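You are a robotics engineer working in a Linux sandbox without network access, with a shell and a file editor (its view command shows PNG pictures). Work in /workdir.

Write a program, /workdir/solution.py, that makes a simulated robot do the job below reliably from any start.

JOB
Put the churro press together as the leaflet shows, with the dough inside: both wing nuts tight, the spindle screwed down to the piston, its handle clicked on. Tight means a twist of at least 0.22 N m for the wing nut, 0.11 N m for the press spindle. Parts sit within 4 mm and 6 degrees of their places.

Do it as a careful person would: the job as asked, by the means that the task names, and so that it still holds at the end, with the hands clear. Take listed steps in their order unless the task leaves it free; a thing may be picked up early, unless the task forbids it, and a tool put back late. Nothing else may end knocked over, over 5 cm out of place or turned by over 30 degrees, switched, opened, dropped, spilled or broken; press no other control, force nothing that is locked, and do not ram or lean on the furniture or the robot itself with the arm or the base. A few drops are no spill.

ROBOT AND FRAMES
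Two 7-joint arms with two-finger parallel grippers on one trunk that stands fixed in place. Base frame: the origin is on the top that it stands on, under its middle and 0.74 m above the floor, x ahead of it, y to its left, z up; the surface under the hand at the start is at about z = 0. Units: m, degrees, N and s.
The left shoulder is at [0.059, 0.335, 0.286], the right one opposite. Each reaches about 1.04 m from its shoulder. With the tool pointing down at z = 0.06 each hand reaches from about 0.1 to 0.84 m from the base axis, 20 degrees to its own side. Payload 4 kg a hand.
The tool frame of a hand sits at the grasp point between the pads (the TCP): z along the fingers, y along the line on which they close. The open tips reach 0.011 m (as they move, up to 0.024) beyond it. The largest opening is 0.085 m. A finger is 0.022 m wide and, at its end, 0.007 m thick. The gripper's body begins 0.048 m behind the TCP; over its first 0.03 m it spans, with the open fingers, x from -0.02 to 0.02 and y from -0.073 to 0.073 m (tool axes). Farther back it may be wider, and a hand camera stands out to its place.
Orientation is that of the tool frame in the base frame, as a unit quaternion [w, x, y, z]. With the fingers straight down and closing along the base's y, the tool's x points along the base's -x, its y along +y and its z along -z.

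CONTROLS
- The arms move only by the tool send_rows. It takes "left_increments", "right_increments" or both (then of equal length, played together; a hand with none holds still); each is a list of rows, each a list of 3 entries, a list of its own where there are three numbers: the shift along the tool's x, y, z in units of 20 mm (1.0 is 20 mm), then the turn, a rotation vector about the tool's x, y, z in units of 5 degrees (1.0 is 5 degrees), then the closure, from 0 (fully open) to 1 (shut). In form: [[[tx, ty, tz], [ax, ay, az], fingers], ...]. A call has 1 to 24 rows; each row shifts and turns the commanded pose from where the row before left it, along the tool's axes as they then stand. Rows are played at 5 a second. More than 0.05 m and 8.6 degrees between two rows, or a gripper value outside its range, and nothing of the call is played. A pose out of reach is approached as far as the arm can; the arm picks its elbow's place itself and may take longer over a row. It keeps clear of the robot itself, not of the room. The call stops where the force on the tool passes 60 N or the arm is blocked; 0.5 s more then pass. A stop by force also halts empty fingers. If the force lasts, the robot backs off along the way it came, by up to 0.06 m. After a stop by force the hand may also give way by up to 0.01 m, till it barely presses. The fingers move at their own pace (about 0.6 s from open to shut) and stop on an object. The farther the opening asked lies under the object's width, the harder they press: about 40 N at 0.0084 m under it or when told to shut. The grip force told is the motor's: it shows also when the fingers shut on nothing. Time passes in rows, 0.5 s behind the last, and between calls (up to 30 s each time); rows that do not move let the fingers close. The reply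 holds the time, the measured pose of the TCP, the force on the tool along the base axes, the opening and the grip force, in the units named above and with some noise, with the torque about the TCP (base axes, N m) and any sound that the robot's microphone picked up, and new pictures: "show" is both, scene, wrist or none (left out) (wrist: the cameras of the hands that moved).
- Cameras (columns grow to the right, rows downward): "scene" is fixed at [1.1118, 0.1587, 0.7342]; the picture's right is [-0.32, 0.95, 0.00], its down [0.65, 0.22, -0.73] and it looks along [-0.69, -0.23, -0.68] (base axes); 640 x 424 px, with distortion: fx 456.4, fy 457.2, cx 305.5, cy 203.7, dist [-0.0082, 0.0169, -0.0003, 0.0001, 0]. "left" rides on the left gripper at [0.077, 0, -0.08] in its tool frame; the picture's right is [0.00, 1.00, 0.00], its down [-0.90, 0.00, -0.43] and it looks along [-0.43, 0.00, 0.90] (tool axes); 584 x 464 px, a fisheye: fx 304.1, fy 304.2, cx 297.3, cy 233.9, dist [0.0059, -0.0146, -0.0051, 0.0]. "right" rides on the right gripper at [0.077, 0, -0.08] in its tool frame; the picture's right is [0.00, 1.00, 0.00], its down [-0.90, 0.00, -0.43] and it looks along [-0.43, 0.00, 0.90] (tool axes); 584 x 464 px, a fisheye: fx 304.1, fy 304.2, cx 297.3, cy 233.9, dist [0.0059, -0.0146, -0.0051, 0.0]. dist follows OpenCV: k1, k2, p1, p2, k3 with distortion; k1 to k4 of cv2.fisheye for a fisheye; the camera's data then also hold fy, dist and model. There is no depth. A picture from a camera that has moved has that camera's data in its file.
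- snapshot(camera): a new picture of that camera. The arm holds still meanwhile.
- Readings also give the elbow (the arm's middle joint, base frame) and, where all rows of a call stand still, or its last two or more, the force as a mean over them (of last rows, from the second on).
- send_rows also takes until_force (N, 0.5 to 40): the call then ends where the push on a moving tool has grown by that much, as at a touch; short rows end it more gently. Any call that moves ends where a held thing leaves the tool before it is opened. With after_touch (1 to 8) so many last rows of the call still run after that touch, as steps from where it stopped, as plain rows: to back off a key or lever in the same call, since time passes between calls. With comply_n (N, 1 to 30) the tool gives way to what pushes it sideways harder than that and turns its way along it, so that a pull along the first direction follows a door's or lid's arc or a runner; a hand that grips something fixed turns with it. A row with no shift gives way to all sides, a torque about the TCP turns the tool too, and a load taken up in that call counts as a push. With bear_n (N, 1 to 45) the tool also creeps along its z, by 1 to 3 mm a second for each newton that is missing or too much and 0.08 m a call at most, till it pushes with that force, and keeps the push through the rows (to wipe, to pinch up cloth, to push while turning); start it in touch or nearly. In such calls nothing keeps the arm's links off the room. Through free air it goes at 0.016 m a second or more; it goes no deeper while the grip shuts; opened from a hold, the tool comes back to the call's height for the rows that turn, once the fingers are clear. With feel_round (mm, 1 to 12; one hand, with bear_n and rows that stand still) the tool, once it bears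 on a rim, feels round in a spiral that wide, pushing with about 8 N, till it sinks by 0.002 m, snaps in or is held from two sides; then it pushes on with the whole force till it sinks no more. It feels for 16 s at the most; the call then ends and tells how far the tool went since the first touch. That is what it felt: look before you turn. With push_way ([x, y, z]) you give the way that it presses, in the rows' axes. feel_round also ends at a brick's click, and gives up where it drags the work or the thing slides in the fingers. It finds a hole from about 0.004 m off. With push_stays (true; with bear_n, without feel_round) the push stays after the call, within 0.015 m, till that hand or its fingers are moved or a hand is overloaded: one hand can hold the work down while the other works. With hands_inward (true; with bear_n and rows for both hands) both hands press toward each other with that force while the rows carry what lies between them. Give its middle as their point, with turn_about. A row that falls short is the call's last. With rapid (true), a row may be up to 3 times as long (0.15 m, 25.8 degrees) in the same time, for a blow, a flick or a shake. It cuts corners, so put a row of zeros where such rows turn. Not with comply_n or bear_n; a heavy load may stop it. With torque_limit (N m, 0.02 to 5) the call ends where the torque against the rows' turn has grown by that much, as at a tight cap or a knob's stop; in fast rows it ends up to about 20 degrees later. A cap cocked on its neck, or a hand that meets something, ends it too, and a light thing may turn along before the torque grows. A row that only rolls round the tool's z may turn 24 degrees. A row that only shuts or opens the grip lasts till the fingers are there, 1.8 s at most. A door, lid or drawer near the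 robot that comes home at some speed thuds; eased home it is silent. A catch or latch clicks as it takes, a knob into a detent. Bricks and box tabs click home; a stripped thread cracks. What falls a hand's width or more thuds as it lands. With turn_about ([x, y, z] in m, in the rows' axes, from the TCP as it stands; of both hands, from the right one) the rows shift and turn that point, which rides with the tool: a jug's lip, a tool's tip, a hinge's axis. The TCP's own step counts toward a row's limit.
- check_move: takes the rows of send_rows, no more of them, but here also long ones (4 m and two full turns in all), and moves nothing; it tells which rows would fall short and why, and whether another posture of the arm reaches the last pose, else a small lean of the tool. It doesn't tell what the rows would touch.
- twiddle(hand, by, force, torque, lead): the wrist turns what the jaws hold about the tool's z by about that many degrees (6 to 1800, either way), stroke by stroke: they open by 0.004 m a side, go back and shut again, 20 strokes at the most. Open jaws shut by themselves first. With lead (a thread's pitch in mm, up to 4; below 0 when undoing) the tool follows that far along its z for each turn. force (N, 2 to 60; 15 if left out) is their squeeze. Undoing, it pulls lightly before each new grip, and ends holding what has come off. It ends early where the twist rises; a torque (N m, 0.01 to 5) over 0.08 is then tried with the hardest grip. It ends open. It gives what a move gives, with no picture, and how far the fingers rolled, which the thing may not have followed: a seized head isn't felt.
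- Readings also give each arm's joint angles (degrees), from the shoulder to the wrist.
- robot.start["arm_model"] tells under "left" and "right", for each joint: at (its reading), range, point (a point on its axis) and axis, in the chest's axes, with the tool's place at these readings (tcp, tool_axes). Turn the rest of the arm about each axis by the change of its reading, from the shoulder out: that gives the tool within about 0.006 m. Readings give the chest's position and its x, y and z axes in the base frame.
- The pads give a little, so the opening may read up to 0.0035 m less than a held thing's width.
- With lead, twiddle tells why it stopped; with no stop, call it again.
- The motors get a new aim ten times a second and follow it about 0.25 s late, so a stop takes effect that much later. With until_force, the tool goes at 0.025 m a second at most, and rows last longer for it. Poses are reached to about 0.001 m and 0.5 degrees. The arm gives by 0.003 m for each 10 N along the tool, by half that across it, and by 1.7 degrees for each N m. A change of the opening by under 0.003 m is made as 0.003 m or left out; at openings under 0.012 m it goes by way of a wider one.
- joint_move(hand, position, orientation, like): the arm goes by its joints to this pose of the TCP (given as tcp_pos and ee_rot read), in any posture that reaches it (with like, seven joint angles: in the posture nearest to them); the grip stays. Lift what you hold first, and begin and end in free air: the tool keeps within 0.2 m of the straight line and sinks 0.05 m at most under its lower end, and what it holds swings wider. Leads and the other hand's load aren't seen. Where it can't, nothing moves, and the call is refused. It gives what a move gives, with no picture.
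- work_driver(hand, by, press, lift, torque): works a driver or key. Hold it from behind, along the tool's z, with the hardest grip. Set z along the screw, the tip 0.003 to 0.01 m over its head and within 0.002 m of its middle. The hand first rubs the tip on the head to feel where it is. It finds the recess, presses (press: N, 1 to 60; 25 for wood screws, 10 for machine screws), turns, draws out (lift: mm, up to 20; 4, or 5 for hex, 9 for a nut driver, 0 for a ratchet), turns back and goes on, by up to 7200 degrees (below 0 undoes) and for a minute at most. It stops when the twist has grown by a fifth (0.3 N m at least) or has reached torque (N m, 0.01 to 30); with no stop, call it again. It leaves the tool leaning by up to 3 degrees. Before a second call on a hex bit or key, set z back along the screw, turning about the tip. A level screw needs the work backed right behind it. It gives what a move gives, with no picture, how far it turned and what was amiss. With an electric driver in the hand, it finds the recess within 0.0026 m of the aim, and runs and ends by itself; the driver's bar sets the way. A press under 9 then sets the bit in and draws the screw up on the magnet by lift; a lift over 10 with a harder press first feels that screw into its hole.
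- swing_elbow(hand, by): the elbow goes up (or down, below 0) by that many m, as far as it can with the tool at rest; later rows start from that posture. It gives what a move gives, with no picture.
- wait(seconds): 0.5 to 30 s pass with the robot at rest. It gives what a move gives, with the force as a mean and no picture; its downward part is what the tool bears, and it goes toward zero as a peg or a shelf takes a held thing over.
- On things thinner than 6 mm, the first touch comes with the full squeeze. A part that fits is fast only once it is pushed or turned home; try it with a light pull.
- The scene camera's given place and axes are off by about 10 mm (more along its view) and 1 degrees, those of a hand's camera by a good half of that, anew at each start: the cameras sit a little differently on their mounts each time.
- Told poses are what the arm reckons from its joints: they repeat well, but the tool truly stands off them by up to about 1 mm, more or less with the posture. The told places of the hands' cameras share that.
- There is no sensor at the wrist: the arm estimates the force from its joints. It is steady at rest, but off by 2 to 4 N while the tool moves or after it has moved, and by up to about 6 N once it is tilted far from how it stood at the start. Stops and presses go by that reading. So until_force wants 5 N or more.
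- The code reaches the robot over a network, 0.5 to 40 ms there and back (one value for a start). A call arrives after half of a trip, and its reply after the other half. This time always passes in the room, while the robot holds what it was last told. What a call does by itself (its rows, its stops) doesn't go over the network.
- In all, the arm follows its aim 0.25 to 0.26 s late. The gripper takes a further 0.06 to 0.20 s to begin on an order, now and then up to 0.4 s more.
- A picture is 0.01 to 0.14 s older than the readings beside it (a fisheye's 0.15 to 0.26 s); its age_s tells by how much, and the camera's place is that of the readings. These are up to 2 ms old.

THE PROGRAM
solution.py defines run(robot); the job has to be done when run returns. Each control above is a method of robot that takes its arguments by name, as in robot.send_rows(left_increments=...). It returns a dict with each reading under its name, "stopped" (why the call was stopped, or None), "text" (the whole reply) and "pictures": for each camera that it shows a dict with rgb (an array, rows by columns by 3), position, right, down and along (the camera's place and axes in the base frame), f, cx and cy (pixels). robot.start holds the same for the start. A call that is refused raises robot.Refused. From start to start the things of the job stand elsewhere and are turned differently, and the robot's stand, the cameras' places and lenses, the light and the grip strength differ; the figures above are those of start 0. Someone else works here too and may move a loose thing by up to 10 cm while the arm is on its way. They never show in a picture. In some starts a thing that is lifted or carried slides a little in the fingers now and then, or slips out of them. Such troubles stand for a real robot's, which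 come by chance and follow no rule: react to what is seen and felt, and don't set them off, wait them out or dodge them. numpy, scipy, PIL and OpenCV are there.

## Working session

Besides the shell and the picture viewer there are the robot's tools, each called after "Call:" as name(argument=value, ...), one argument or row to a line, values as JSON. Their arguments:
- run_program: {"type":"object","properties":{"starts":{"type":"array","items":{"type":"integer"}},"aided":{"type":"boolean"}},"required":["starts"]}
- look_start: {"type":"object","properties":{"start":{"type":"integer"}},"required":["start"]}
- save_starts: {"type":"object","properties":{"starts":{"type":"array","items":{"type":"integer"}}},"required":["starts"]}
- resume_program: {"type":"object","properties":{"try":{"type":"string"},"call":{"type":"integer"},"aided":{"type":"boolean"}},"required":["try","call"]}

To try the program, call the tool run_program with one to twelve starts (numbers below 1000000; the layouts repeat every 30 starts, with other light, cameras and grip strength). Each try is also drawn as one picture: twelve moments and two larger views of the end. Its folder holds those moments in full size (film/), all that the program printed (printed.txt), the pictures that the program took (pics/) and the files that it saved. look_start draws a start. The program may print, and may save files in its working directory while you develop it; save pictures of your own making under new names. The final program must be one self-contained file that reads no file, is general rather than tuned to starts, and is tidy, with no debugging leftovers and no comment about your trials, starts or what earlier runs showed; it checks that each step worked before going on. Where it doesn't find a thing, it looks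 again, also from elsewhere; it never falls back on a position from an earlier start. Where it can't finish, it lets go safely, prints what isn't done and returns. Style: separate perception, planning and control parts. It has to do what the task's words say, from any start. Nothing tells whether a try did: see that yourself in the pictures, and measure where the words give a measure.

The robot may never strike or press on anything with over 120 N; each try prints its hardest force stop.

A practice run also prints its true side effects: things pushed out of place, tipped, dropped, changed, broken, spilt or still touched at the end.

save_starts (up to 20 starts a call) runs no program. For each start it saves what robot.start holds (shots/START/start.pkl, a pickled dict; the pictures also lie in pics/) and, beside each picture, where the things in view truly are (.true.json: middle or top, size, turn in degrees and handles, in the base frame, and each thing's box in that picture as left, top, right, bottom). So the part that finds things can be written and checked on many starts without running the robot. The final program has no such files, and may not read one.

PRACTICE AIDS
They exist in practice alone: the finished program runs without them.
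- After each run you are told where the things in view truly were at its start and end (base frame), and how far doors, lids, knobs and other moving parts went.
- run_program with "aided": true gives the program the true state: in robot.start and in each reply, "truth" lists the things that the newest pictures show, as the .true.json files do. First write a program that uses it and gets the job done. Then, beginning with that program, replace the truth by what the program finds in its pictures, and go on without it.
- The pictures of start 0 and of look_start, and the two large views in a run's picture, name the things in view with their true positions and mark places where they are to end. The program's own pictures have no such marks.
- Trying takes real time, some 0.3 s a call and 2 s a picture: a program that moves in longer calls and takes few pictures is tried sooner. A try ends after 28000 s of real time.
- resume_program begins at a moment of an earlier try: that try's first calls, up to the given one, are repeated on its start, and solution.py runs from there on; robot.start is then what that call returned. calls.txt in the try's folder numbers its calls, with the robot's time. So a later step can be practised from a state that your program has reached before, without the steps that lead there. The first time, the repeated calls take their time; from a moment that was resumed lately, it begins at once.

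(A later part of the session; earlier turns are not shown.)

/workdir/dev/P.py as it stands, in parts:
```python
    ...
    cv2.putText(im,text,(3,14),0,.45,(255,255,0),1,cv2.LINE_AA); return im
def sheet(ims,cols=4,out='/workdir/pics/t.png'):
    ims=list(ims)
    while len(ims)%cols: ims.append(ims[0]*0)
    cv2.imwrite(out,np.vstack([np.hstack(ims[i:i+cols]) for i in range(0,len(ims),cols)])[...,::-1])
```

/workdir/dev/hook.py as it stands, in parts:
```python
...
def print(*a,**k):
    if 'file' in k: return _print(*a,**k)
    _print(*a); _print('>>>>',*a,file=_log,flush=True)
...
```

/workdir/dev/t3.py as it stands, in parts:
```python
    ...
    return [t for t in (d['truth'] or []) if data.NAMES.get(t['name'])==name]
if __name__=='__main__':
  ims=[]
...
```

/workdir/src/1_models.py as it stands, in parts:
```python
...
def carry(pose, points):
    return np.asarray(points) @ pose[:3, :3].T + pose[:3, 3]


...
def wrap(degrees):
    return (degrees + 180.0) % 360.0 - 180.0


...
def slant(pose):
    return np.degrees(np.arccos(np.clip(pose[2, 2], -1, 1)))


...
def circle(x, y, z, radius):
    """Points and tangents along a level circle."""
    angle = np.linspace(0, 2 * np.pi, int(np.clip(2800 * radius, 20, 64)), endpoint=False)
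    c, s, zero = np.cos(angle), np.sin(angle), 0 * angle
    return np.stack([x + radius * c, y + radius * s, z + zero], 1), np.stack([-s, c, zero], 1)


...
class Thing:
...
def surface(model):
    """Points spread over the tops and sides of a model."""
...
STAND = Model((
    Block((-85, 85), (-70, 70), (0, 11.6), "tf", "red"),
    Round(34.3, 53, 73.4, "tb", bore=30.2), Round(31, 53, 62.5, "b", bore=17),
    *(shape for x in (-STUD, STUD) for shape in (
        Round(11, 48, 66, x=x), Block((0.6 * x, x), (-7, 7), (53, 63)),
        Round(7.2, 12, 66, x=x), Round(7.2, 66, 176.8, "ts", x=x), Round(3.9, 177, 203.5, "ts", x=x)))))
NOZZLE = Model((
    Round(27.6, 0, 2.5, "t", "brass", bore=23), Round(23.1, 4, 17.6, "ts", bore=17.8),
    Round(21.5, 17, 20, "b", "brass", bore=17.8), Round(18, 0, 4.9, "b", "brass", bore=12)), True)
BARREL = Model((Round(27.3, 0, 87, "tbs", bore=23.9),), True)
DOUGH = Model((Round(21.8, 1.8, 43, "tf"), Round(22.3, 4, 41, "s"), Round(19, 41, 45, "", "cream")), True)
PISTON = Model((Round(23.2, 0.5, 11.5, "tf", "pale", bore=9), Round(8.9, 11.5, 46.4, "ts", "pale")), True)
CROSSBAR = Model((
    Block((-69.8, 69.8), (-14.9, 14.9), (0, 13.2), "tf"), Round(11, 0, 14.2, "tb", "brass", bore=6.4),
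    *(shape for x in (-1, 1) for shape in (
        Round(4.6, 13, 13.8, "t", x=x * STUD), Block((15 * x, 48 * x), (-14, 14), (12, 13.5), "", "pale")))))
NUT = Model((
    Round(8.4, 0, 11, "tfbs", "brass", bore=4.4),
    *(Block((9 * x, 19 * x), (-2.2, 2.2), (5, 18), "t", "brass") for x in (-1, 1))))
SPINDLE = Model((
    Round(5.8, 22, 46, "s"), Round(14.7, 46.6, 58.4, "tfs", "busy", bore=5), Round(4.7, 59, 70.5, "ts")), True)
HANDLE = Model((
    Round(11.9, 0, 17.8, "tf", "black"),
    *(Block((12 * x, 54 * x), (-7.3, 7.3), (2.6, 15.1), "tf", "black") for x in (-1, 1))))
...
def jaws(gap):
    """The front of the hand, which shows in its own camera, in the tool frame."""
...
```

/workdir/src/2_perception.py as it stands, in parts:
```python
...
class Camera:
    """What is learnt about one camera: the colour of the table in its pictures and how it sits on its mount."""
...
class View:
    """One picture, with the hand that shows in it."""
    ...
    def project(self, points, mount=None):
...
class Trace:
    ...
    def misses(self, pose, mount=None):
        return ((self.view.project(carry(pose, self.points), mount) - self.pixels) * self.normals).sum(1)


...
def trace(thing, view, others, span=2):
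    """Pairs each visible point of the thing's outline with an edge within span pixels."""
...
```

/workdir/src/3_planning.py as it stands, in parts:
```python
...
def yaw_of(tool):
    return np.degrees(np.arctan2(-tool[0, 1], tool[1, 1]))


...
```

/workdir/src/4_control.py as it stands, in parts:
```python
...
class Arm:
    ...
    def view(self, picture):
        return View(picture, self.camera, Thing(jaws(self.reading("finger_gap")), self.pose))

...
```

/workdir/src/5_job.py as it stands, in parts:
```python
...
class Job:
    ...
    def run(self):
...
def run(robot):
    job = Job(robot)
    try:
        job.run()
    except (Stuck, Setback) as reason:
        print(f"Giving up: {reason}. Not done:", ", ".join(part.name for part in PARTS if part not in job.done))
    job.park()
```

View /workdir/runs/022_start0/film.png

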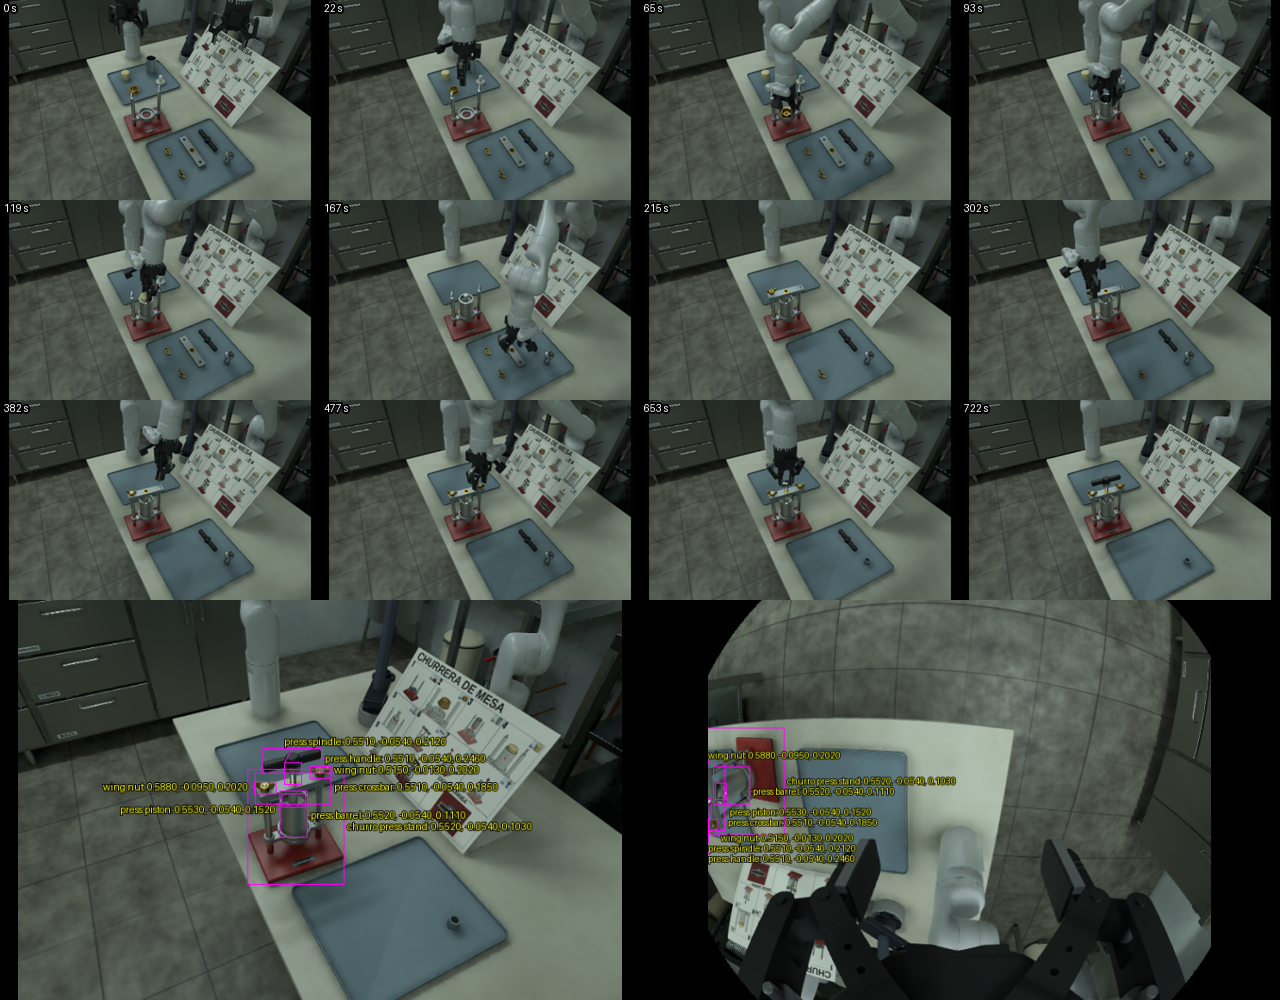

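```bash
cd /workdir; cat dev/P.py; cat > dev/v.py <<'EOF'
"""usage: v.py run n[:model] ...   shows pictures n of a run with the last (or best) fit drawn"""
import sys,pickle; sys.path.insert(0,'/workdir/dev')
from P import *
MODELS=dict(stand=STAND,nozzle=NOZZLE,barrel=BARREL,dough=DOUGH,piston=PISTON,crossbar=CROSSBAR,nut=NUT,spindle=SPINDLE,handle=HANDLE)
_c={}
def load(run):
    if run not in _c: _c[run]=pickle.load(open(f'/workdir/runs/{run}/fits.pkl','rb'))
    return _c[run]
def mkview(run,f):
    d=load(run); p=dict(d['pics'][f['n']]); p['rgb']=cv2.imdecode(p['rgb'],1)
    cam=Camera.__new__(Camera); cam.white=f['white']; cam.mount=f['mount']
    return View(p,cam,Thing(jaws(f['gap']),f['hand']) if f['hand'] is not None else None)
def others(f): return [Thing(MODELS[m],p) for m,p in f['others'] if m in MODELS]
def draw(view,things,oth=(),scale=3,pad=40,size=480,plain=False):
    pts=np.vstack([view.project(carry(t.pose,surface(t.model))) for t in things]); c=(pts.min(0)+pts.max(0))/2; h=max((pts.max(0)-pts.min(0)).max()/2+pad/2,50)
    s=size/(2*h); M=np.array([[s,0,-(c[0]-h)*s],[0,s,-(c[1]-h)*s]])
    im=np.clip(view.image**0.6*230,0,255).astype(np.uint8); im=cv2.warpAffine(im,M,(size,size),flags=cv2.INTER_CUBIC)
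    if not plain:
      for t in things:
        tr=trace(t,view,oth)
        if len(tr.points)==0: continue
        px=view.project(carry(t.pose,tr.points)); ok=(np.abs(tr.misses(t.pose))<1.1)*(tr.weights>0.2)
        for p,o in zip(px,ok): cv2.circle(im,tuple(np.rint(M[:,:2]@p+M[:,2]).astype(int).tolist()),1,(0,255,0) if o else (255,0,0),-1)
    return im
def save(ims,cols=3):
    while len(ims)%cols: ims.append(0*ims[0])
    cv2.imwrite('/workdir/pics/t.png',np.vstack([np.hstack(ims[i:i+cols]) for i in range(0,len(ims),cols)])[...,::-1])
if __name__=='__main__':
    ims=[]
    for a in sys.argv[1:]:
        if 'start' in a: run=a; continue
        n,m=(a.split(':')+[None])[:2]
        fs=[f for f in load(run)['fits'] if f['n']==int(n) and (m is None or f['model']==m)]; f=max(fs,key=lambda f:f['worth'])
        im=draw(mkview(run,f),[Thing(MODELS[f['model']],f['pose'])],others(f)); cv2.putText(im,f"{run[4:]} {n} {f['model']} {f['worth']:.2f}",(4,14),0,0.5,(255,255,0)); ims.append(im)
    save(ims)
EOF
for r in 0 4 5 8 10 12 16 20 22 25 27; do echo "== $r"; grep -B1 "fit fit_part.take" runs/022_start$r/log.txt | grep -v '^--' | paste - - | awk '{print $1,$7,$8,$(NF-4),$(NF-3),$(NF-2),$(NF-1)}' | sed 's/err//' | tr '\n' ';' | cut -c1-800; echo; done
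```

```text
"""loads the sources for offline use, with drawing helpers"""
import pickle,glob,sys,time,types
src=''.join(open(f).read() for f in sorted(glob.glob('/workdir/src/[1-5]_*.py')))
exec(compile(src,'sol','exec'),globals())
def q2R(q): return Rotation.from_quat([q[1],q[2],q[3],q[0]]).as_matrix()
def hand_of(l,h): return Thing(jaws(l[h+'_finger_gap']),frame(l[h+'_tcp_pos'],q2R(l[h+'_ee_rot'])))
MODELS=dict(stand=STAND,nozzle=NOZZLE,barrel=BARREL,dough=DOUGH,piston=PISTON,crossbar=CROSSBAR,nut=NUT,spindle=SPINDLE,handle=HANDLE)
def overlay(view,thing,others=(),size=400,text='',pad=12,span=2):
    t=trace(thing,view,others,span); uv=view.project(carry(thing.pose,t.points)) if len(t.points) else view.project(thing.place[None])
    c=(uv.min(0)+uv.max(0))/2; half=max(uv.max(0)-uv.min(0))/2+pad; s=size/2/half
    A=np.array([[-s,0,size/2+s*c[0]],[0,-s,size/2+s*c[1]]])
    im=cv2.warpAffine(view.image,A,(size,size),flags=cv2.INTER_CUBIC); im=(215*np.clip(im,0,1.25)**.75).astype('u1')
    if len(t.points):
        ok=(abs(t.misses(thing.pose))<1.1)&(t.weights>.15)
        for p,o in zip(uv@A[:,:2].T+A[:,2],ok): cv2.circle(im,(int(p[0]*16),int(p[1]*16)),20,(0,255,0) if o else (255,0,255),-1,cv2.LINE_AA,4)
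    cv2.putText(im,text,(3,14),0,.45,(255,255,0),1,cv2.LINE_AA); return im
def sheet(ims,cols=4,out='/workdir/pics/t.png'):
    ims=list(ims)
    while len(ims)%cols: ims.append(ims[0]*0)
    cv2.imwrite(out,np.vstack([np.hstack(ims[i:i+cols]) for i in range(0,len(ims),cols)])[...,::-1])
== 0
19 nozzle q0.96 [-1.1, 0.4] z1.3 yaw0.0;39 barrel q0.87 [-0.7, 0.5] z0.4 yaw0.0;59 dough q0.98 [-0.7, 0.8] z-0.8 yaw0.0;80 piston q0.00 [60.9, 24.9] z1.1 yaw0.0;88 piston q0.90 [-1.5, 0.7] z0.9 yaw0.0;110 crossbar q0.79 [-0.7, 1.5] z0.7 yaw-0.3;130 nut q0.72 [-2.3, 0.5] z-1.2 yaw0.1;231 nut q0.75 [-1.1, 1.3] z-0.8 yaw-0.8;317 spindle q0.69 [-1.7, 2.5] z-2.0 yaw0.0;400 handle q0.65 [-1.2, 1.1] z0.3 yaw-0.1;

== 4
20 nozzle q0.96 [-0.8, 1.5] z0.6 yaw0.0;40 barrel q0.79 [0.1, 2.1] z-0.1 yaw0.0;60 dough q0.97 [-0.5, 1.6] z-0.3 yaw0.0;81 piston q0.77 [-0.5, 1.7] z1.8 yaw0.0;103 crossbar q0.82 [-1.2, 0.9] z0.4 yaw0.5;123 nut q0.79 [-1.4, 0.4] z-1.0 yaw0.6;223 nut q0.80 [-0.6, 0.4] z-1.1 yaw0.0;307 spindle q0.75 [-0.0, 1.8] z-0.6 yaw0.0;384 handle q0.00 [-59.8, 49.8] z0.4 yaw-1.3;392 handle q0.41 [-0.4, 0.8] z1.3 yaw0.2;400 handle q0.41 [-0.3, 0.8] z1.3 yaw0.2;408 handle q0.42 [-0.6, 0.7] z1.2 yaw0.2;416 handle q0.45 [-0.3, 0.9] z1.4 yaw0.2;

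== 5
20 nozzle q0.90 [1.2, -0.4] z1.1 yaw0.0;40 barrel q0.84 [1.6, -0.2] z-0.3 yaw0.0;60 dough q0.95 [1.4, -0.3] z-0.1 yaw0.0;81 piston q0.90 [1.1, -0.4] z1.8 yaw0.0;103 crossbar q0.95 [0.5, -0.8] z0.4 yaw-0.8;123 nut q0.79 [0.8, -0.2] z-0.2 yaw0.2;227 nut q0.78 [-0.1, -0.8] z-1.1 yaw0.5;309 spindle q0.68 [0.7, 1.3] z-1.5 yaw0.0;386 handle q0.91 [1.3, -0.0] z0.8 yaw-0.5;

== 8
20 nozzle q0.89 [0.2, 0.3] z0.5 yaw0.0;40 barrel q0.85 [0.2, 0.1] z-0.1 yaw0.0;60 dough q0.96 [0.5, -0.4] z-0.9 yaw0.0;81 piston q0.89 [0.5, 0.6] z1.1 yaw0.0;103 crossbar q0.89 [0.1, -0.7] z0.4 yaw-0.5;123 nut q0.50 [1.3, -0.9] z-0.4 yaw-1.0;131 nut q0.55 [0.7, -0.7] z-0.6 yaw-1.6;205 nut q0.81 [0.9, -0.9] z-1.0 yaw-1.1;295 spindle q0.79 [-0.4, -0.8] z-0.5 yaw0.0;374 handle q0.46 [0.1, -0.0] z1.2 yaw-0.4;382 handle q0.95 [0.2, -0.3] z1.2 yaw-0.4;

== 10
23 nozzle q0.92 [0.4, 0.6] z0.7 yaw0.0;43 barrel q0.81 [0.8, 0.8] z-0.2 yaw0.0;63 dough q0.91 [0.5, 0.6] z-0.5 yaw0.0;84 piston q0.90 [0.6, 0.9] z0.9 yaw0.0;106 crossbar q0.81 [0.4, 0.4] z0.3 yaw-0.4;126 nut q0.00 [-29.8, -69.1] z-0.5 yaw-11.0;134 nut q0.79 [1.0, 0.5] z-0.1 yaw-0.7;254 nut q0.77 [0.9, 0.6] z-0.7 yaw1.0;362 spindle q0.76 [1.1, -0.0] z-0.0 yaw0.0;439 handle q0.60 [1.0, 0.7] z0.6 yaw-0.2;

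== 12
21 nozzle q0.95 [0.1, -1.4] z0.4 yaw0.0;41 barrel q0.81 [0.9, -1.4] z-0.5 yaw0.0;61 dough q0.98 [0.2, -1.6] z-0.8 yaw0.0;82 piston q0.91 [0.8, -1.2] z1.3 yaw0.0;104 crossbar q0.92 [1.6, -1.5] z0.4 yaw0.1;124 nut q0.82 [0.2, -2.5] z-0.7 yaw0.8;199 nut q0.79 [0.8, -2.2] z-1.1 yaw-0.4;284 spindle q0.72 [1.6, -0.7] z-1.2 yaw0.0;362 handle q0.43 [1.7, -0.8] z0.8 yaw0.2;370 handle q0.43 [1.6, -0.7] z0.9 yaw0.2;378 handle q0.39 [1.3, -0.8] z0.7 yaw0.1;386 handle q0.43 [1.3, -0.9] z0.7 yaw0.2;394 handle q0.43 [1.5, -0.5] z1.0 yaw0.2;

== 16
21 nozzle q0.95 [-1.7, 1.1] z1.1 yaw0.0;41 barrel q0.75 [-1.0, 1.4] z-0.2 yaw0.0;61 dough q0.97 [-0.3, 0.7] z-0.7 yaw0.0;82 piston q0.91 [-1.8, 1.2] z1.2 yaw0.0;104 crossbar q0.98 [-1.5, 1.0] z0.5 yaw1.2;128 crossbar q0.97 [-1.2, 1.0] z0.5 yaw1.2;150 nut q0.73 [-1.6, 1.3] z-0.6 yaw1.1;241 nut q0.76 [-2.0, 1.3] z0.4 yaw0.6;328 spindle q0.77 [-2.0, 1.9] z-1.1 yaw0.0;406 handle q0.46 [-1.3, 1.0] z1.2 yaw1.5;414 handle q0.46 [-1.4, 1.0] z1.2 yaw1.5;422 handle q0.44 [-1.3, 1.0] z1.3 yaw1.4;430 handle q0.48 [-1.3, 1.0] z1.3 yaw1.4;438 handle q0.47 [-1.6, 1.3] z0.9 yaw1.4;

== 20
20 nozzle q0.93 [-1.5, -0.0] z-0.1 yaw0.0;40 barrel q0.80 [-1.0, -0.3] z-0.5 yaw0.0;60 dough q0.98 [-1.2, -0.4] z-0.9 yaw0.0;81 piston q0.87 [-0.2, 0.2] z1.4 yaw0.0;116 crossbar q0.99 [-0.9, 0.9] z0.4 yaw-0.2;136 nut q0.77 [-1.1, 1.1] z0.2 yaw-0.5;227 nut q0.89 [-0.7, 1.9] z-1.2 yaw-0.2;308 spindle q0.60 [-1.5, 4.5] z-3.2 yaw0.0;393 handle q0.93 [-0.5, -0.0] z0.8 yaw-0.2;

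== 22
20 nozzle q0.93 [1.3, -0.3] z0.5 yaw0.0;40 barrel q0.70 [1.0, 0.9] z-0.2 yaw0.0;60 dough q0.96 [1.2, 0.4] z0.1 yaw0.0;81 piston q0.93 [1.3, -0.7] z1.2 yaw0.0;103 crossbar q0.99 [0.5, 0.5] z0.6 yaw-0.5;125 nut q0.78 [0.2, 0.2] z-0.8 yaw-1.3;230 nut q0.74 [-0.1, -0.1] z-0.9 yaw-0.3;307 spindle q0.69 [1.4, 1.3] z-1.7 yaw0.0;384 handle q0.92 [1.8, 0.6] z1.1 yaw-0.4;

== 25
19 nozzle q0.93 [0.1, -1.8] z1.0 yaw0.0;39 barrel q0.80 [0.4, -2.1] z-0.1 yaw0.0;59 dough q0.96 [0.5, -2.2] z-0.4 yaw0.0;80 piston q0.90 [0.2, -1.7] z0.9 yaw0.0;102 crossbar q0.99 [0.5, -2.3] z1.1 yaw0.1;119 crossbar q0.99 [-0.1, -1.8] z0.8 yaw0.3;154 nut q0.78 [-0.9, -2.6] z-0.8 yaw0.1;229 nut q0.75 [-0.5, -2.1] z-0.9 yaw-0.6;313 spindle q0.70 [-0.1, 0.1] z-1.6 yaw0.0;390 handle q0.90 [0.5, -2.0] z1.3 yaw0.3;434 handle q0.79 [0.2, -1.4] z1.2 yaw0.0;

== 27
20 nozzle q0.96 [-1.8, -0.2] z1.2 yaw0.0;40 barrel q0.79 [-1.8, 0.1] z0.4 yaw0.0;60 dough q0.98 [-1.6, 0.2] z-0.7 yaw0.0;81 piston q0.89 [-2.0, 0.6] z0.6 yaw0.0;103 crossbar q0.82 [-2.1, -0.0] z0.1 yaw-0.1;125 nut q0.34 [-2.9, -0.4] z-0.7 yaw-0.5;133 nut q0.74 [-2.5, -0.2] z-1.0 yaw-1.0;223 nut q0.77 [-1.5, -0.0] z-0.4 yaw0.1;307 spindle q0.83 [-2.0, 1.1] z-1.5 yaw0.0;384 handle q0.48 [-1.8, 1.2] z1.1 yaw-0.0;392 handle q0.39 [-1.5, 1.0] z1.3 yaw0.1;400 handle q0.43 [-1.3, 0.9] z1.2 yaw-0.1;408 handle q0.44 [-1.4, 0.9] z1.3 yaw0.0;416 handle q0.39 [-1.3, 0.9] z1.2 yaw0.1;
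```

```bash
cd /workdir; python dev/v.py 022_start4 392:handle 022_start12 362:handle 022_start8 123:nut 022_start27 125:nut 022_start20 308:spindle 022_start22 40:barrel; grep -B8 -A3 "stand is not" runs/022_start16/log.txt | cut -c1-200;  grep -B42 "does not go in" runs/022_start25/log.txt | cut -c1-220
```

```text
      fit take.see_load crossbar q0.78 at[656.3, 138.0, 4.6] h-135.2 tilt0.0 moved[0.1, -1.8, 0.1] err[-1.7, 1.0] z0.6 yaw0.8 ttilt0
      fit take.see_load crossbar q0.80 at[656.5, 137.8, 4.8] h-135.3 tilt1.6 moved[0.1, -1.5, 0.2] err[-1.7, 1.0] z0.8 yaw0.7 ttilt0
109 t170 L travel.follow.play 24  p[518.8, 7.2, 256.6] y83 J7 56 J3 -15 e0.62 F[-0.1, 1.6, -2.6] T-0.18 g30.0/30.0  
110 t171 L travel.follow.play 7  p[488.5, -21.7, 256.4] y52 J7 80 J3 -23 e0.62 F[0.7, 2.0, -0.9] T-0.25 g30.0/29.2  
111 snapshot left look_at_press.look
      fit see_stand.fitted stand q0.37 at[489.5, -22.6, -0.0] h52.4 tilt0.0 moved[-0.4, -0.1, -0.0] err[-2.6, 1.4] z-0.0 yaw0.4 ttilt0
      fit see_stand.fitted stand q0.10 at[459.6, -61.3, -0.0] h-35.7 tilt0.0 moved[-1.0, -0.1, -0.0] err[-32.4, -37.3] z-0.0 yaw-87.7 ttilt0
      fit see_stand.fitted stand q0.06 at[470.7, -48.0, -0.0] h-36.4 tilt0.0 moved[-0.6, 0.3, -0.0] err[-21.3, -24.0] z-0.0 yaw-88.4 ttilt0
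>>>> crossbar: the stand is not where it was
112 t173 L recover.rise.play 2  p[488.6, -21.4, 277.1] y52 J7 80 J3 -23 e0.62 F[-0.8, 1.5, -1.6] T-0.23 g30.0/30.1  
113 t174 L recover.rise.go_by_joints joint_move  p[488.6, -21.2, 277.0] y52 J7 80 J3 -23 e0.62 F[-0.8, 1.7, -1.0] T-0.22 g30.0/30.0  
114 t179 L travel.follow.play 24  p[658.8, 136.6, 239.9] y-136 J7 -56 J3 14 e0.56 F[-0.9, 0.7, -0.8] T-0.19 g30.0/29.7  
      fit take.see_load handle q0.93 at[564.0, 204.4, 5.0] h-136.8 tilt0.9 moved[0.1, 1.1, -0.3] err[0.1, -1.7] z1.0 yaw0.2 ttilt0
395 t701 L travel.follow.play 17  p[490.0, -28.9, 298.0] y-143 J7 -69 J3 21 e0.62 F[0.2, 2.4, -1.3] T0.14 g24.2/31.6  
396 snapshot left look_at_press.look
      fit see_stand.fitted stand q0.98 at[493.1, -30.5, -0.3] h36.1 tilt0.1 moved[1.0, 0.3, -0.3] err[0.3, -1.4] z-0.3 yaw0.1 ttilt0
      fit line_up.see_load handle q0.55 at[491.1, -30.4, 273.3] h-143.6 tilt0.0 moved[0.4, 0.4, 0.3] err[0.1, -1.4] z1.3 yaw4.4 ttilt0
      fit line_up.see_load handle q0.74 at[491.7, -29.8, 274.3] h-147.4 tilt0.6 moved[-0.5, 0.3, 1.3] err[0.7, -0.8] z2.3 yaw0.6 ttilt0
      fit line_up.see_load handle q0.74 at[491.9, -29.7, 274.4] h-147.4 tilt0.6 moved[-0.1, 0.0, 0.1] err[0.8, -0.7] z2.4 yaw0.6 ttilt0
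      fit line_up.see_part spindle q0.00 at[492.6, -29.4, 175.9] h100.6 tilt0.1 moved[-0.0, -0.0, 0.0] err[0.6, -1.4] z-0.1 yaw0.0 ttilt0
397 t702 L move.follow.play 3  p[491.5, -28.3, 287.3] y-140 J7 -72 J3 22 e0.62 F[0.4, 1.9, -1.7] T0.11 g24.2/31.9  
398 t703 L move.follow.play 3  p[491.2, -28.4, 283.6] y-140 J7 -72 J3 22 e0.62 F[1.0, 1.3, 0.6] T0.09 g24.2/31.8  
399 snapshot left look_at_press.look
      fit see_stand.fitted stand q1.00 at[492.8, -30.7, -0.6] h36.2 tilt0.1 moved[-0.4, 0.0, -0.6] err[-0.3, -1.5] z-0.6 yaw0.2 ttilt0
      fit line_up.see_load handle q0.50 at[492.9, -28.7, 260.0] h-143.8 tilt0.1 moved[-0.2, -0.3, -0.0] err[1.9, -0.7] z3.0 yaw0.2 ttilt1
      fit line_up.see_load handle q0.51 at[493.1, -28.8, 260.0] h-143.8 tilt1.1 moved[-0.4, -0.0, 0.0] err[2.0, -0.7] z3.0 yaw0.2 ttilt1
      fit line_up.see_part spindle q0.70 at[492.1, -30.3, 175.6] h100.7 tilt0.1 moved[-1.0, -0.1, -0.1] err[0.1, -2.3] z-0.4 yaw0.0 ttilt0
400 t704 L move.follow.play 3  p[490.1, -27.7, 276.5] y-140 J7 -72 J3 22 e0.62 F[0.5, 2.0, 0.5] T0.22 g24.2/32.1  
401 t706 L put_in.lower.play 7 until_force=7 p[491.0, -28.7, 269.4] y-140 J7 -72 J3 22 e0.62 F[3.3, 0.6, -2.0] T0.08 g24.2/31.8 stopped in row 4 (left hand): the force on the tool changed by as much as was asked; the com
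402 t723 L put_in.press.play 3 bear_n=10 feel_round=4 p[491.3, -28.3, 262.7] y-139 J7 -72 J3 21 e0.62 F[2.2, -2.8, 5.7] T0.21 g24.2/31.6  the left tool went since the first touch: [0.0002, 0.0004, -0.0003]
403 t724 L put_in.rise.play 2  p[490.2, -24.1, 280.0] y-139 J7 -72 J3 21 e0.62 F[0.6, 1.7, -1.3] T0.15 g23.8/31.3  
404 t725 L put_in.rise.go_by_joints joint_move  p[489.9, -24.4, 279.6] y-139 J7 -72 J3 21 e0.62 F[0.9, 2.4, -0.5] T0.08 g23.8/32.2  
405 t726 L move.follow.play 3  p[490.0, -27.9, 283.2] y-140 J7 -72 J3 21 e0.62 F[0.9, 3.6, -1.3] T0.07 g23.8/32.1  
406 snapshot left look_at_press.look
      fit see_stand.fitted stand q0.99 at[492.8, -30.6, -0.4] h36.2 tilt0.2 moved[0.1, 0.1, -0.4] err[-0.2, -1.3] z-0.4 yaw0.2 ttilt0
      fit line_up.see_load handle q0.58 at[491.4, -28.3, 259.4] h-145.9 tilt0.2 moved[0.1, -0.4, -0.1] err[1.4, -0.3] z2.4 yaw0.1 ttilt0
      fit line_up.see_load handle q0.60 at[491.4, -28.5, 259.2] h-146.0 tilt0.7 moved[0.3, -0.2, -0.3] err[1.3, -0.4] z2.2 yaw0.0 ttilt0
      fit line_up.see_part spindle q0.67 at[491.4, -30.8, 175.7] h100.6 tilt0.1 moved[-1.6, 0.7, -0.0] err[-0.6, -2.7] z-0.3 yaw0.0 ttilt0
407 t727 L move.follow.play 3  p[492.0, -27.7, 276.0] y-138 J7 -73 J3 21 e0.62 F[-0.8, 1.4, -0.1] T0.16 g23.8/31.8  
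408 t729 L put_in.lower.play 7 until_force=7 p[491.9, -28.6, 263.1] y-138 J7 -73 J3 21 e0.62 F[1.3, 0.5, 1.3] T0.18 g23.8/32.1 stopped in row 6 (left hand): the force on the tool changed by as much as was asked; the comm
409 t738 L put_in.press.play 3 bear_n=10 feel_round=4 p[491.5, -28.2, 263.0] y-138 J7 -73 J3 20 e0.62 F[0.8, 0.3, 0.8] T0.17 g23.8/31.4 stopped in row 3 (left hand): it sank and bears again, or is held from two sides; th
410 t739 L put_in.rise.play 2  p[491.1, -27.6, 282.8] y-138 J7 -74 J3 20 e0.62 F[0.8, 1.6, -1.5] T0.07 g23.8/31.0  
411 t740 L put_in.rise.go_by_joints joint_move  p[491.1, -27.9, 282.8] y-138 J7 -74 J3 20 e0.62 F[0.4, 1.6, -1.7] T0.04 g23.8/31.9  
412 t741 L move.follow.play 3  p[490.2, -28.1, 283.2] y-137 J7 -74 J3 20 e0.62 F[1.8, 2.0, -1.0] T0.07 g23.8/32.5  
413 snapshot left look_at_press.look
      fit see_stand.fitted stand q0.97 at[493.0, -30.8, -0.5] h36.2 tilt0.2 moved[0.1, -0.3, -0.5] err[-0.3, -1.7] z-0.5 yaw0.2 ttilt0
      fit line_up.see_load handle q0.55 at[491.5, -28.6, 259.5] h-144.9 tilt0.4 moved[0.1, -0.1, 0.1] err[1.5, -0.5] z2.5 yaw0.1 ttilt0
      fit line_up.see_load handle q0.54 at[491.3, -28.5, 259.3] h-144.9 tilt0.7 moved[0.2, -0.3, -0.1] err[1.4, -0.6] z2.3 yaw0.1 ttilt0
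      fit line_up.see_part spindle q0.81 at[492.0, -30.8, 175.7] h100.7 tilt0.2 moved[-1.2, -0.1, -0.0] err[-0.1, -2.8] z-0.3 yaw0.0 ttilt0
414 t742 L move.follow.play 3  p[487.8, -28.6, 276.2] y-136 J7 -75 J3 21 e0.62 F[2.4, 1.6, -0.6] T0.14 g23.8/31.4  
415 t743 L put_in.lower.play 7 until_force=7 p[488.0, -28.6, 273.9] y-137 J7 -75 J3 21 e0.62 F[2.8, 1.5, -0.1] T0.18 g23.8/32.2 stopped in row 3 (left hand): the force on the tool changed by as much as was asked; the com
416 t747 L put_in.press.play 3 bear_n=10 feel_round=4 p[491.3, -29.1, 263.2] y-136 J7 -75 J3 20 e0.62 F[2.1, 2.7, 1.4] T0.12 g23.8/31.4 stopped in row 3 (left hand): it sank and bears again, or is held from two sides; th
417 t748 L put_in.rise.play 2  p[491.3, -29.1, 282.8] y-136 J7 -75 J3 20 e0.62 F[0.4, 2.5, -3.3] T0.03 g23.8/31.6  
418 t749 L put_in.rise.go_by_joints joint_move  p[491.4, -29.1, 282.6] y-136 J7 -75 J3 20 e0.62 F[0.4, 2.5, -3.0] T0.03 g23.8/32.2  
>>>> handle: it does not go in
```

View /workdir/pics/t.png

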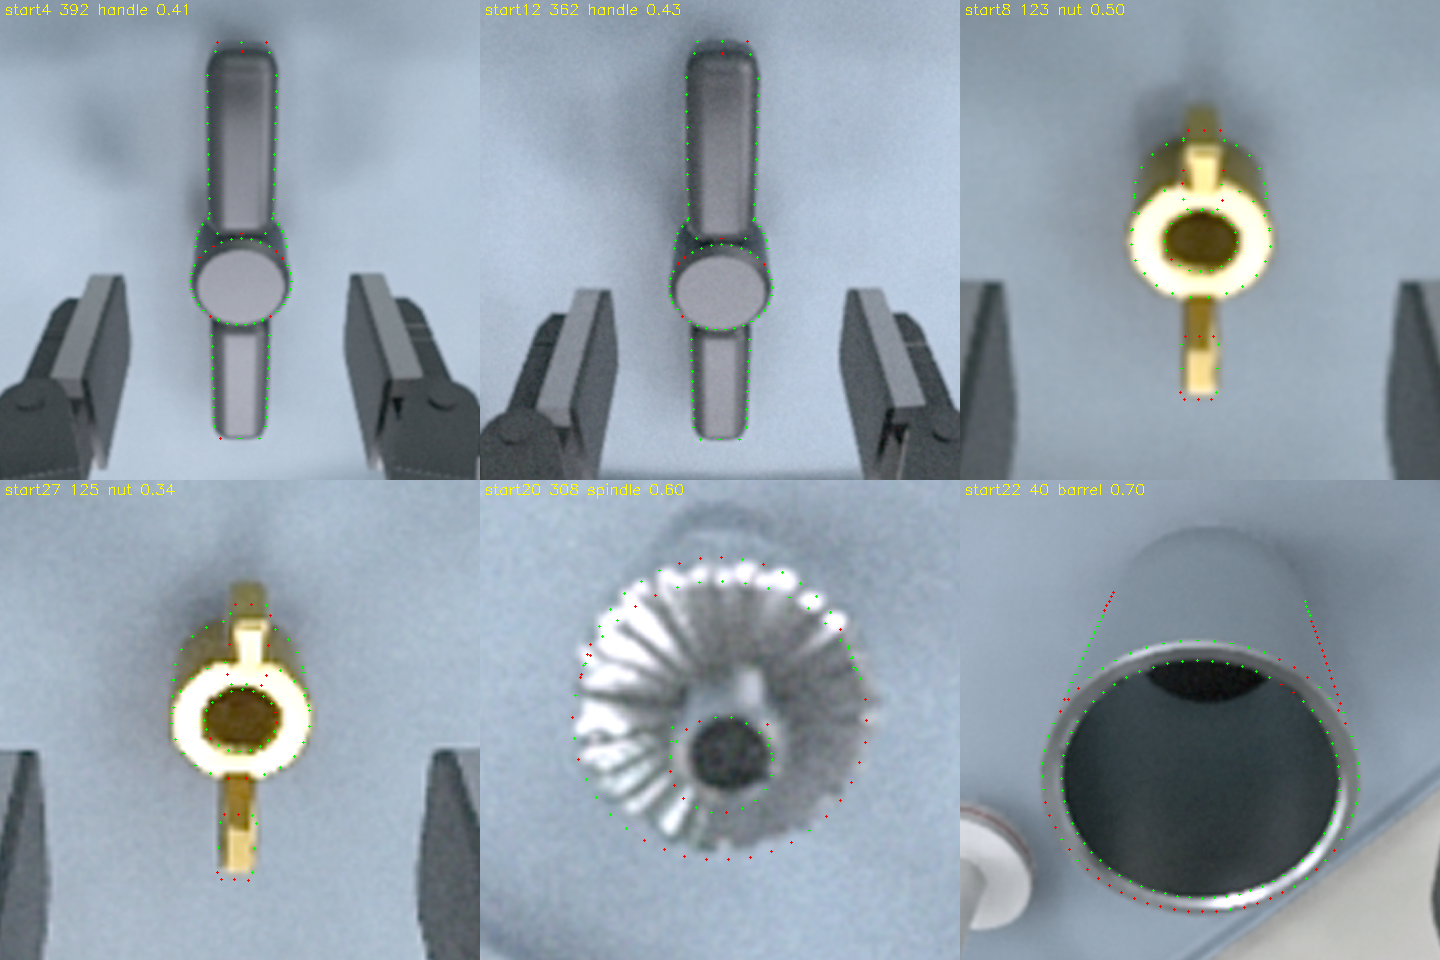

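```bash
cd /workdir; cat > dev/slides.py <<'EOF'
import sys; sys.path.insert(0,'/workdir/dev')
from v import *
import os
for run in sorted(os.path.basename(r) for r in glob.glob(f'/workdir/runs/{sys.argv[1]}_*')):
    d=load(run); seen=set(); first=None
    for f in d['fits']:
        if 'see_load' not in f['where'] or (f['n']) in seen or not f['truth']: continue
        seen.add(f['n']); t=f['truth']; H=f['hand']
        c=carry(inv(H),t['centre'])*1e3; y=wrap(2*(t['yaw']-yaw_of(H)))/2
        if f['where'].startswith('take'): first=(c,t['yaw']-yaw_of(H),t['tilt'],f['n']); continue
        if first is None: continue
        dc=c-first[0]; dy=wrap(t['yaw']-yaw_of(H)-first[1])
        if np.abs(dc).max()>1.6 or abs(dy)>2 or t['tilt']>1: print(run,f['n'],f['model'],'shift',dc.round(1),'dyaw %.0f'%dy,'tilt',t['tilt'],'handtilt %.0f'%(180-slant(H)))
EOF
python dev/slides.py 022; python - <<'EOF'
import pickle
d=pickle.load(open('/workdir/runs/022_start2/fits.pkl','rb'))
for f in d['fits']:
    if f['model']=='nozzle' and f['n']>29 and f['truth']: print(f['n'],f['truth']); break
EOF
```

```text
022_start0 136 nut shift [0.3 0.2 0.1] dyaw -0 tilt 4 handtilt 4
022_start0 139 nut shift [-0.   0.8 -0.3] dyaw -0 tilt 4 handtilt 5
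022_start10 141 nut shift [-1.1 -0.6 -0.6] dyaw 5 tilt 2 handtilt 26
022_start10 144 nut shift [-1.  -0.6 -0.6] dyaw 5 tilt 2 handtilt 26
022_start10 260 nut shift [-0.4  0.3  0.3] dyaw -5 tilt 0 handtilt 16
022_start10 263 nut shift [-0.6  0.6 -0.3] dyaw -5 tilt 2 handtilt 18
022_start10 368 spindle shift [-0.1 -0.5  2.8] dyaw -3 tilt 0 handtilt 0
022_start10 371 spindle shift [-0.7 -0.1  2.8] dyaw -3 tilt 0 handtilt 0
022_start12 133 nut shift [-1.6 -0.6  0.2] dyaw 0 tilt 0 handtilt 0
022_start16 157 nut shift [ 0.8 -1.6 -0.1] dyaw -0 tilt 0 handtilt 8
022_start16 160 nut shift [ 0.6 -1.2 -0.4] dyaw -0 tilt 2 handtilt 10
022_start25 125 crossbar shift [1.  0.4 2.4] dyaw 0 tilt 0 handtilt 0
022_start25 128 crossbar shift [0.9 0.2 2.5] dyaw 0 tilt 0 handtilt 0
022_start25 160 nut shift [ 1.2  0.7 -0.5] dyaw 5 tilt 0 handtilt 0
022_start25 163 nut shift [ 0.9  0.  -1. ] dyaw 5 tilt 0 handtilt 0
022_start25 396 handle shift [-0.4  0.7 -0.3] dyaw -4 tilt 0 handtilt 0
022_start25 399 handle shift [-1.  -0.3 -0.7] dyaw -4 tilt 1 handtilt 0
022_start25 406 handle shift [-1.2  0.2 -0.1] dyaw -6 tilt 0 handtilt 0
022_start25 413 handle shift [-1.1 -0.1 -0.1] dyaw -7 tilt 0 handtilt 0
022_start4 229 nut shift [-1.  -1.7 -0.2] dyaw 0 tilt 1 handtilt 8
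022_start4 313 spindle shift [1.7 1.  0.3] dyaw -0 tilt 1 handtilt 0
022_start4 316 spindle shift [ 1.7  0.9 -0.3] dyaw -0 tilt 1 handtilt 0
022_start5 236 nut shift [ 0.1  0.2 -0.5] dyaw -1 tilt 2 handtilt 6
022_start5 315 spindle shift [ 0.3  0.6 -0.6] dyaw 1 tilt 2 handtilt 0
34 {'name': 'star nozzle', 'centre': [0.473, -0.034, 0.076], 'size': [0.055, 0.055, 0.02], 'yaw': -124.0, 'tilt': 162, 'foot_top_z': [0.055, 0.097]}
```

View /workdir/runs/022_start2/film.png

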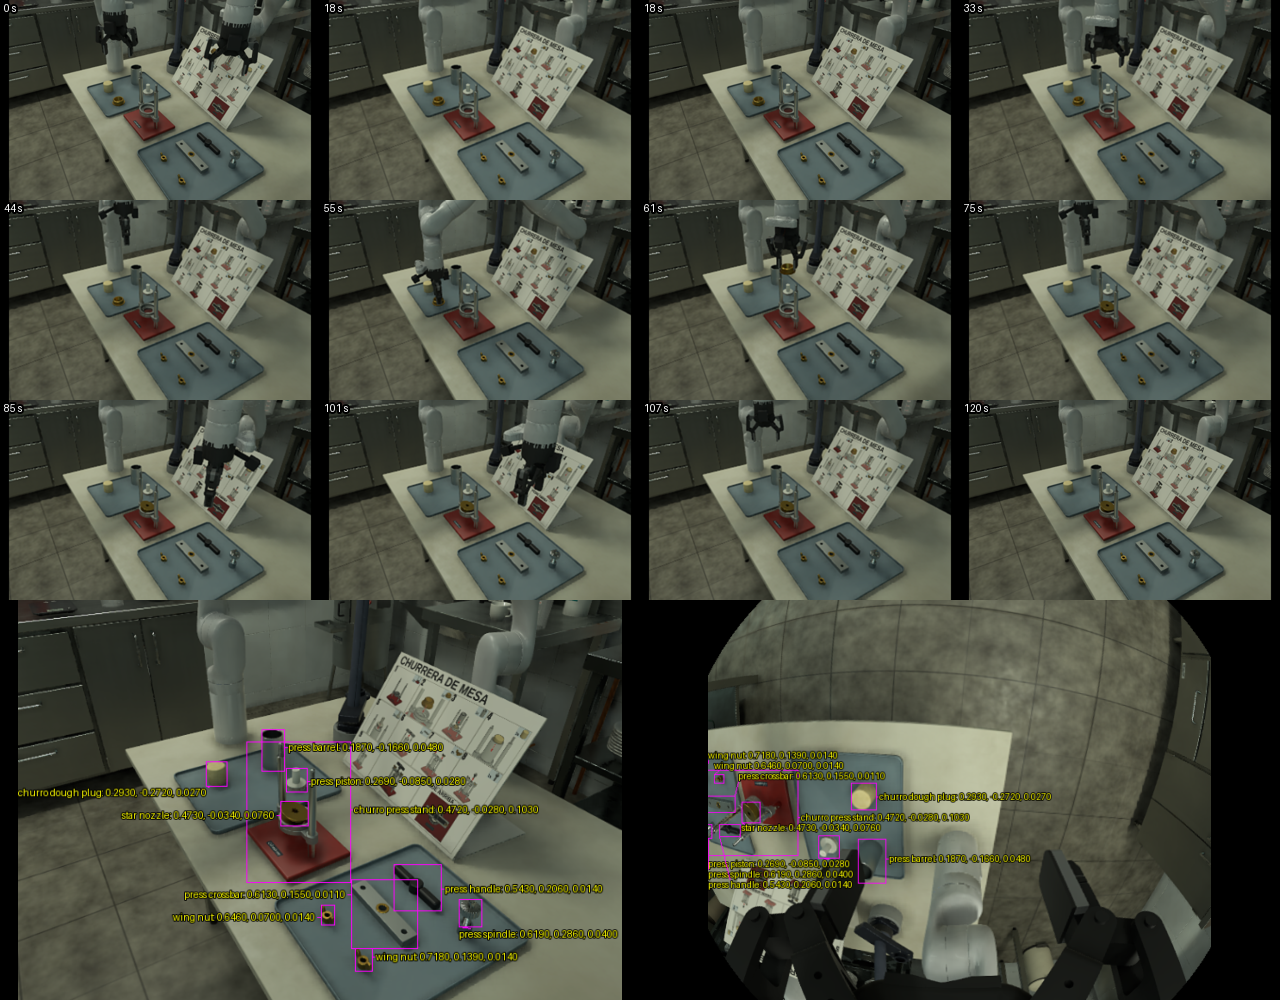

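```bash
cd /workdir; cat dev/base.py; sed -n 26,32p runs/022_start2/calls.txt; sed -n 104,110p runs/022_start25/calls.txt
```

```text
import numpy as np, cv2, pickle
from scipy.spatial.transform import Rotation as Rot
def q2R(q): return Rot.from_quat([q[1],q[2],q[3],q[0]]).as_matrix()
def R2q(R):
    q=Rot.from_matrix(R).as_quat(); return [float(q[3]),float(q[0]),float(q[1]),float(q[2])]
def down(yaw):
    a=np.radians(yaw); c,s=np.cos(a),np.sin(a)
    return np.array([[-c,-s,0],[-s,c,0],[0,0,-1.]])
CAMP=np.array([0.077,0,-0.08]); CAMR=np.array([[0,1,0],[-0.903,0,-0.4296],[-0.4296,0,0.903]]).T
def look(campos,target,downhint):
    z=np.array(target,float)-campos; z/=np.linalg.norm(z)
    y=np.array(downhint,float); y-=z*(y@z); y/=np.linalg.norm(y); x=np.cross(y,z)
    R=np.stack([x,y,z],1)@CAMR.T
    R=Rot.from_matrix(R).as_matrix()
    return np.array(campos)-R@CAMP,R
class Bot:
    def __init__(s,robot):
        s.r=robot; s.last=robot.start; s.g={'left':0.,'right':0.}; s.n=0
    def pose(s,h): return np.array(s.last[h+'_tcp_pos']),q2R(s.last[h+'_ee_rot'])
    def rows(s,h,rows,**k):
        s.last=s.r.send_rows(**{h+'_increments':rows},**k); return s.last
    def move(s,h,p=None,R=None,g=None,step=0.04,astep=8,**k):
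        p0,R0=s.pose(h)
        p=p0 if p is None else np.array(p,float); R=R0 if R is None else R
        if g is not None: s.g[h]=g
        rv=Rot.from_matrix(R0.T@R).as_rotvec()
        n=int(max(1,np.ceil(np.linalg.norm(p-p0)/step),np.ceil(np.degrees(np.linalg.norm(rv))/astep)))
        rows=[]
        for i in range(n):
            Ri=R0@Rot.from_rotvec(rv*i/n).as_matrix()
            rows.append([(Ri.T@(p-p0)/n/0.02).tolist(),(np.degrees(rv)/n/5).tolist(),s.g[h]])
        for i in range(0,n,24):
            s.rows(h,rows[i:i+24],**k)
            if s.last['stopped']: print('stopped',s.last['stopped']); break
        return s.last
    def jmove(s,h,p,R,**k):
        s.last=s.r.joint_move(hand=h,position=[float(x) for x in p],orientation=R2q(R),**k); return s.last
    def snap(s,c,name=None):
        r=s.r.snapshot(camera=c); pic=r['pictures'][c]
        if name: pickle.dump(dict(pic=pic,last={k:v for k,v in s.last.items() if k!='pictures'},truth=r.get('truth')),open(name+'.pkl','wb'))
        return pic
    def say(s,h,tag=''):
        l=s.last; print(tag,h,l[h+'_tcp_pos'],l[h+'_ee_rot'],'F',l[h+'_contact_force'],'T',l[h+'_torque'],'gap',l[h+'_finger_gap'],l[h+'_grasp_force'],'J',l[h+'_joint angles'],l['stopped'])
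def thing(r,name,k=0):
    return [t for t in r['truth'] if t['name']==name][k]
def tip(gap): return 0.011-0.044+np.sqrt(0.0575**2-(gap/2-0.0055)**2)
def clo(gap): return float(np.clip(1-gap/0.0855,0,1))
Z=[[0,0,0],[0,0,0]]
def grip(b,h,g,n=1):
    b.g[h]=g; b.rows(h,[Z+[g]]*n)
def fine(b,h,p,R,n=3):
    for i in range(n):
        b.move(h,p,R)
        q,Q=b.pose(h); e=(q-p)*1e3; a=np.degrees(Rot.from_matrix(R.T@Q).as_rotvec())
        print('   fine',np.round(e,2),np.round(a,2))
        if np.linalg.norm(e)<0.3 and np.linalg.norm(a)<0.4: break
def tr(b,*names):
    for t in b.r.snapshot(camera='scene')['truth']:
        if any(n in t['name'] for n in names): print('     T',t['name'],t['centre'],t['yaw'],t['tilt'],t['foot_top_z'],t['size'],{k:v for k,v in t.items() if k not in 'name centre yaw tilt foot_top_z size box'.split()})
def extra(b):
    import re
    print('   |',' | '.join(l for l in b.last['text'].split('\n') if not re.match(r'(left_|right_|chest|time_s)',l)))
def yaw_of(b,h):
    R=b.pose(h)[1]; return round(np.degrees(np.arctan2(-R[1,0],-R[0,0])),1)
def state(b,h,tag,name,snap=False,zmin=0.1):
    l=b.last; T=b.r.snapshot(camera=h)['truth'] if snap else l.get('truth',[])
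    s=''
    for t in T:
        if any(n in t['name'] for n in name.split('|')) and t['centre'][2]>zmin: s+=f" {t['name'][-6:]} {t['centre'][:2]} {t['yaw']} {t['tilt']} {t['foot_top_z']}"
    snd=[x for x in l['text'].split('\n') if 'ound' in x or 'crack' in x or 'click' in x]
    print(tag,yaw_of(b,h),l[h+'_tcp_pos'],'J7',l[h+'_joint angles'][6],'F',l[h+'_contact_force'],'T',l[h+'_torque'][2],'gap',l[h+'_finger_gap'],s,(l['stopped'] or '')[:70],snd)
    return l[h+'_torque'][2]
26 60.5 s send_rows
27 60.5 s snapshot
28 61.7 s send_rows
29 63.0 s send_rows
30 64.5 s send_rows
31 65.8 s send_rows
32 66.5 s joint_move
104 159.7 s send_rows
105 160.8 s send_rows
106 160.8 s snapshot
107 162.0 s send_rows
108 163.1 s send_rows
109 164.4 s send_rows
110 165.1 s joint_move
```

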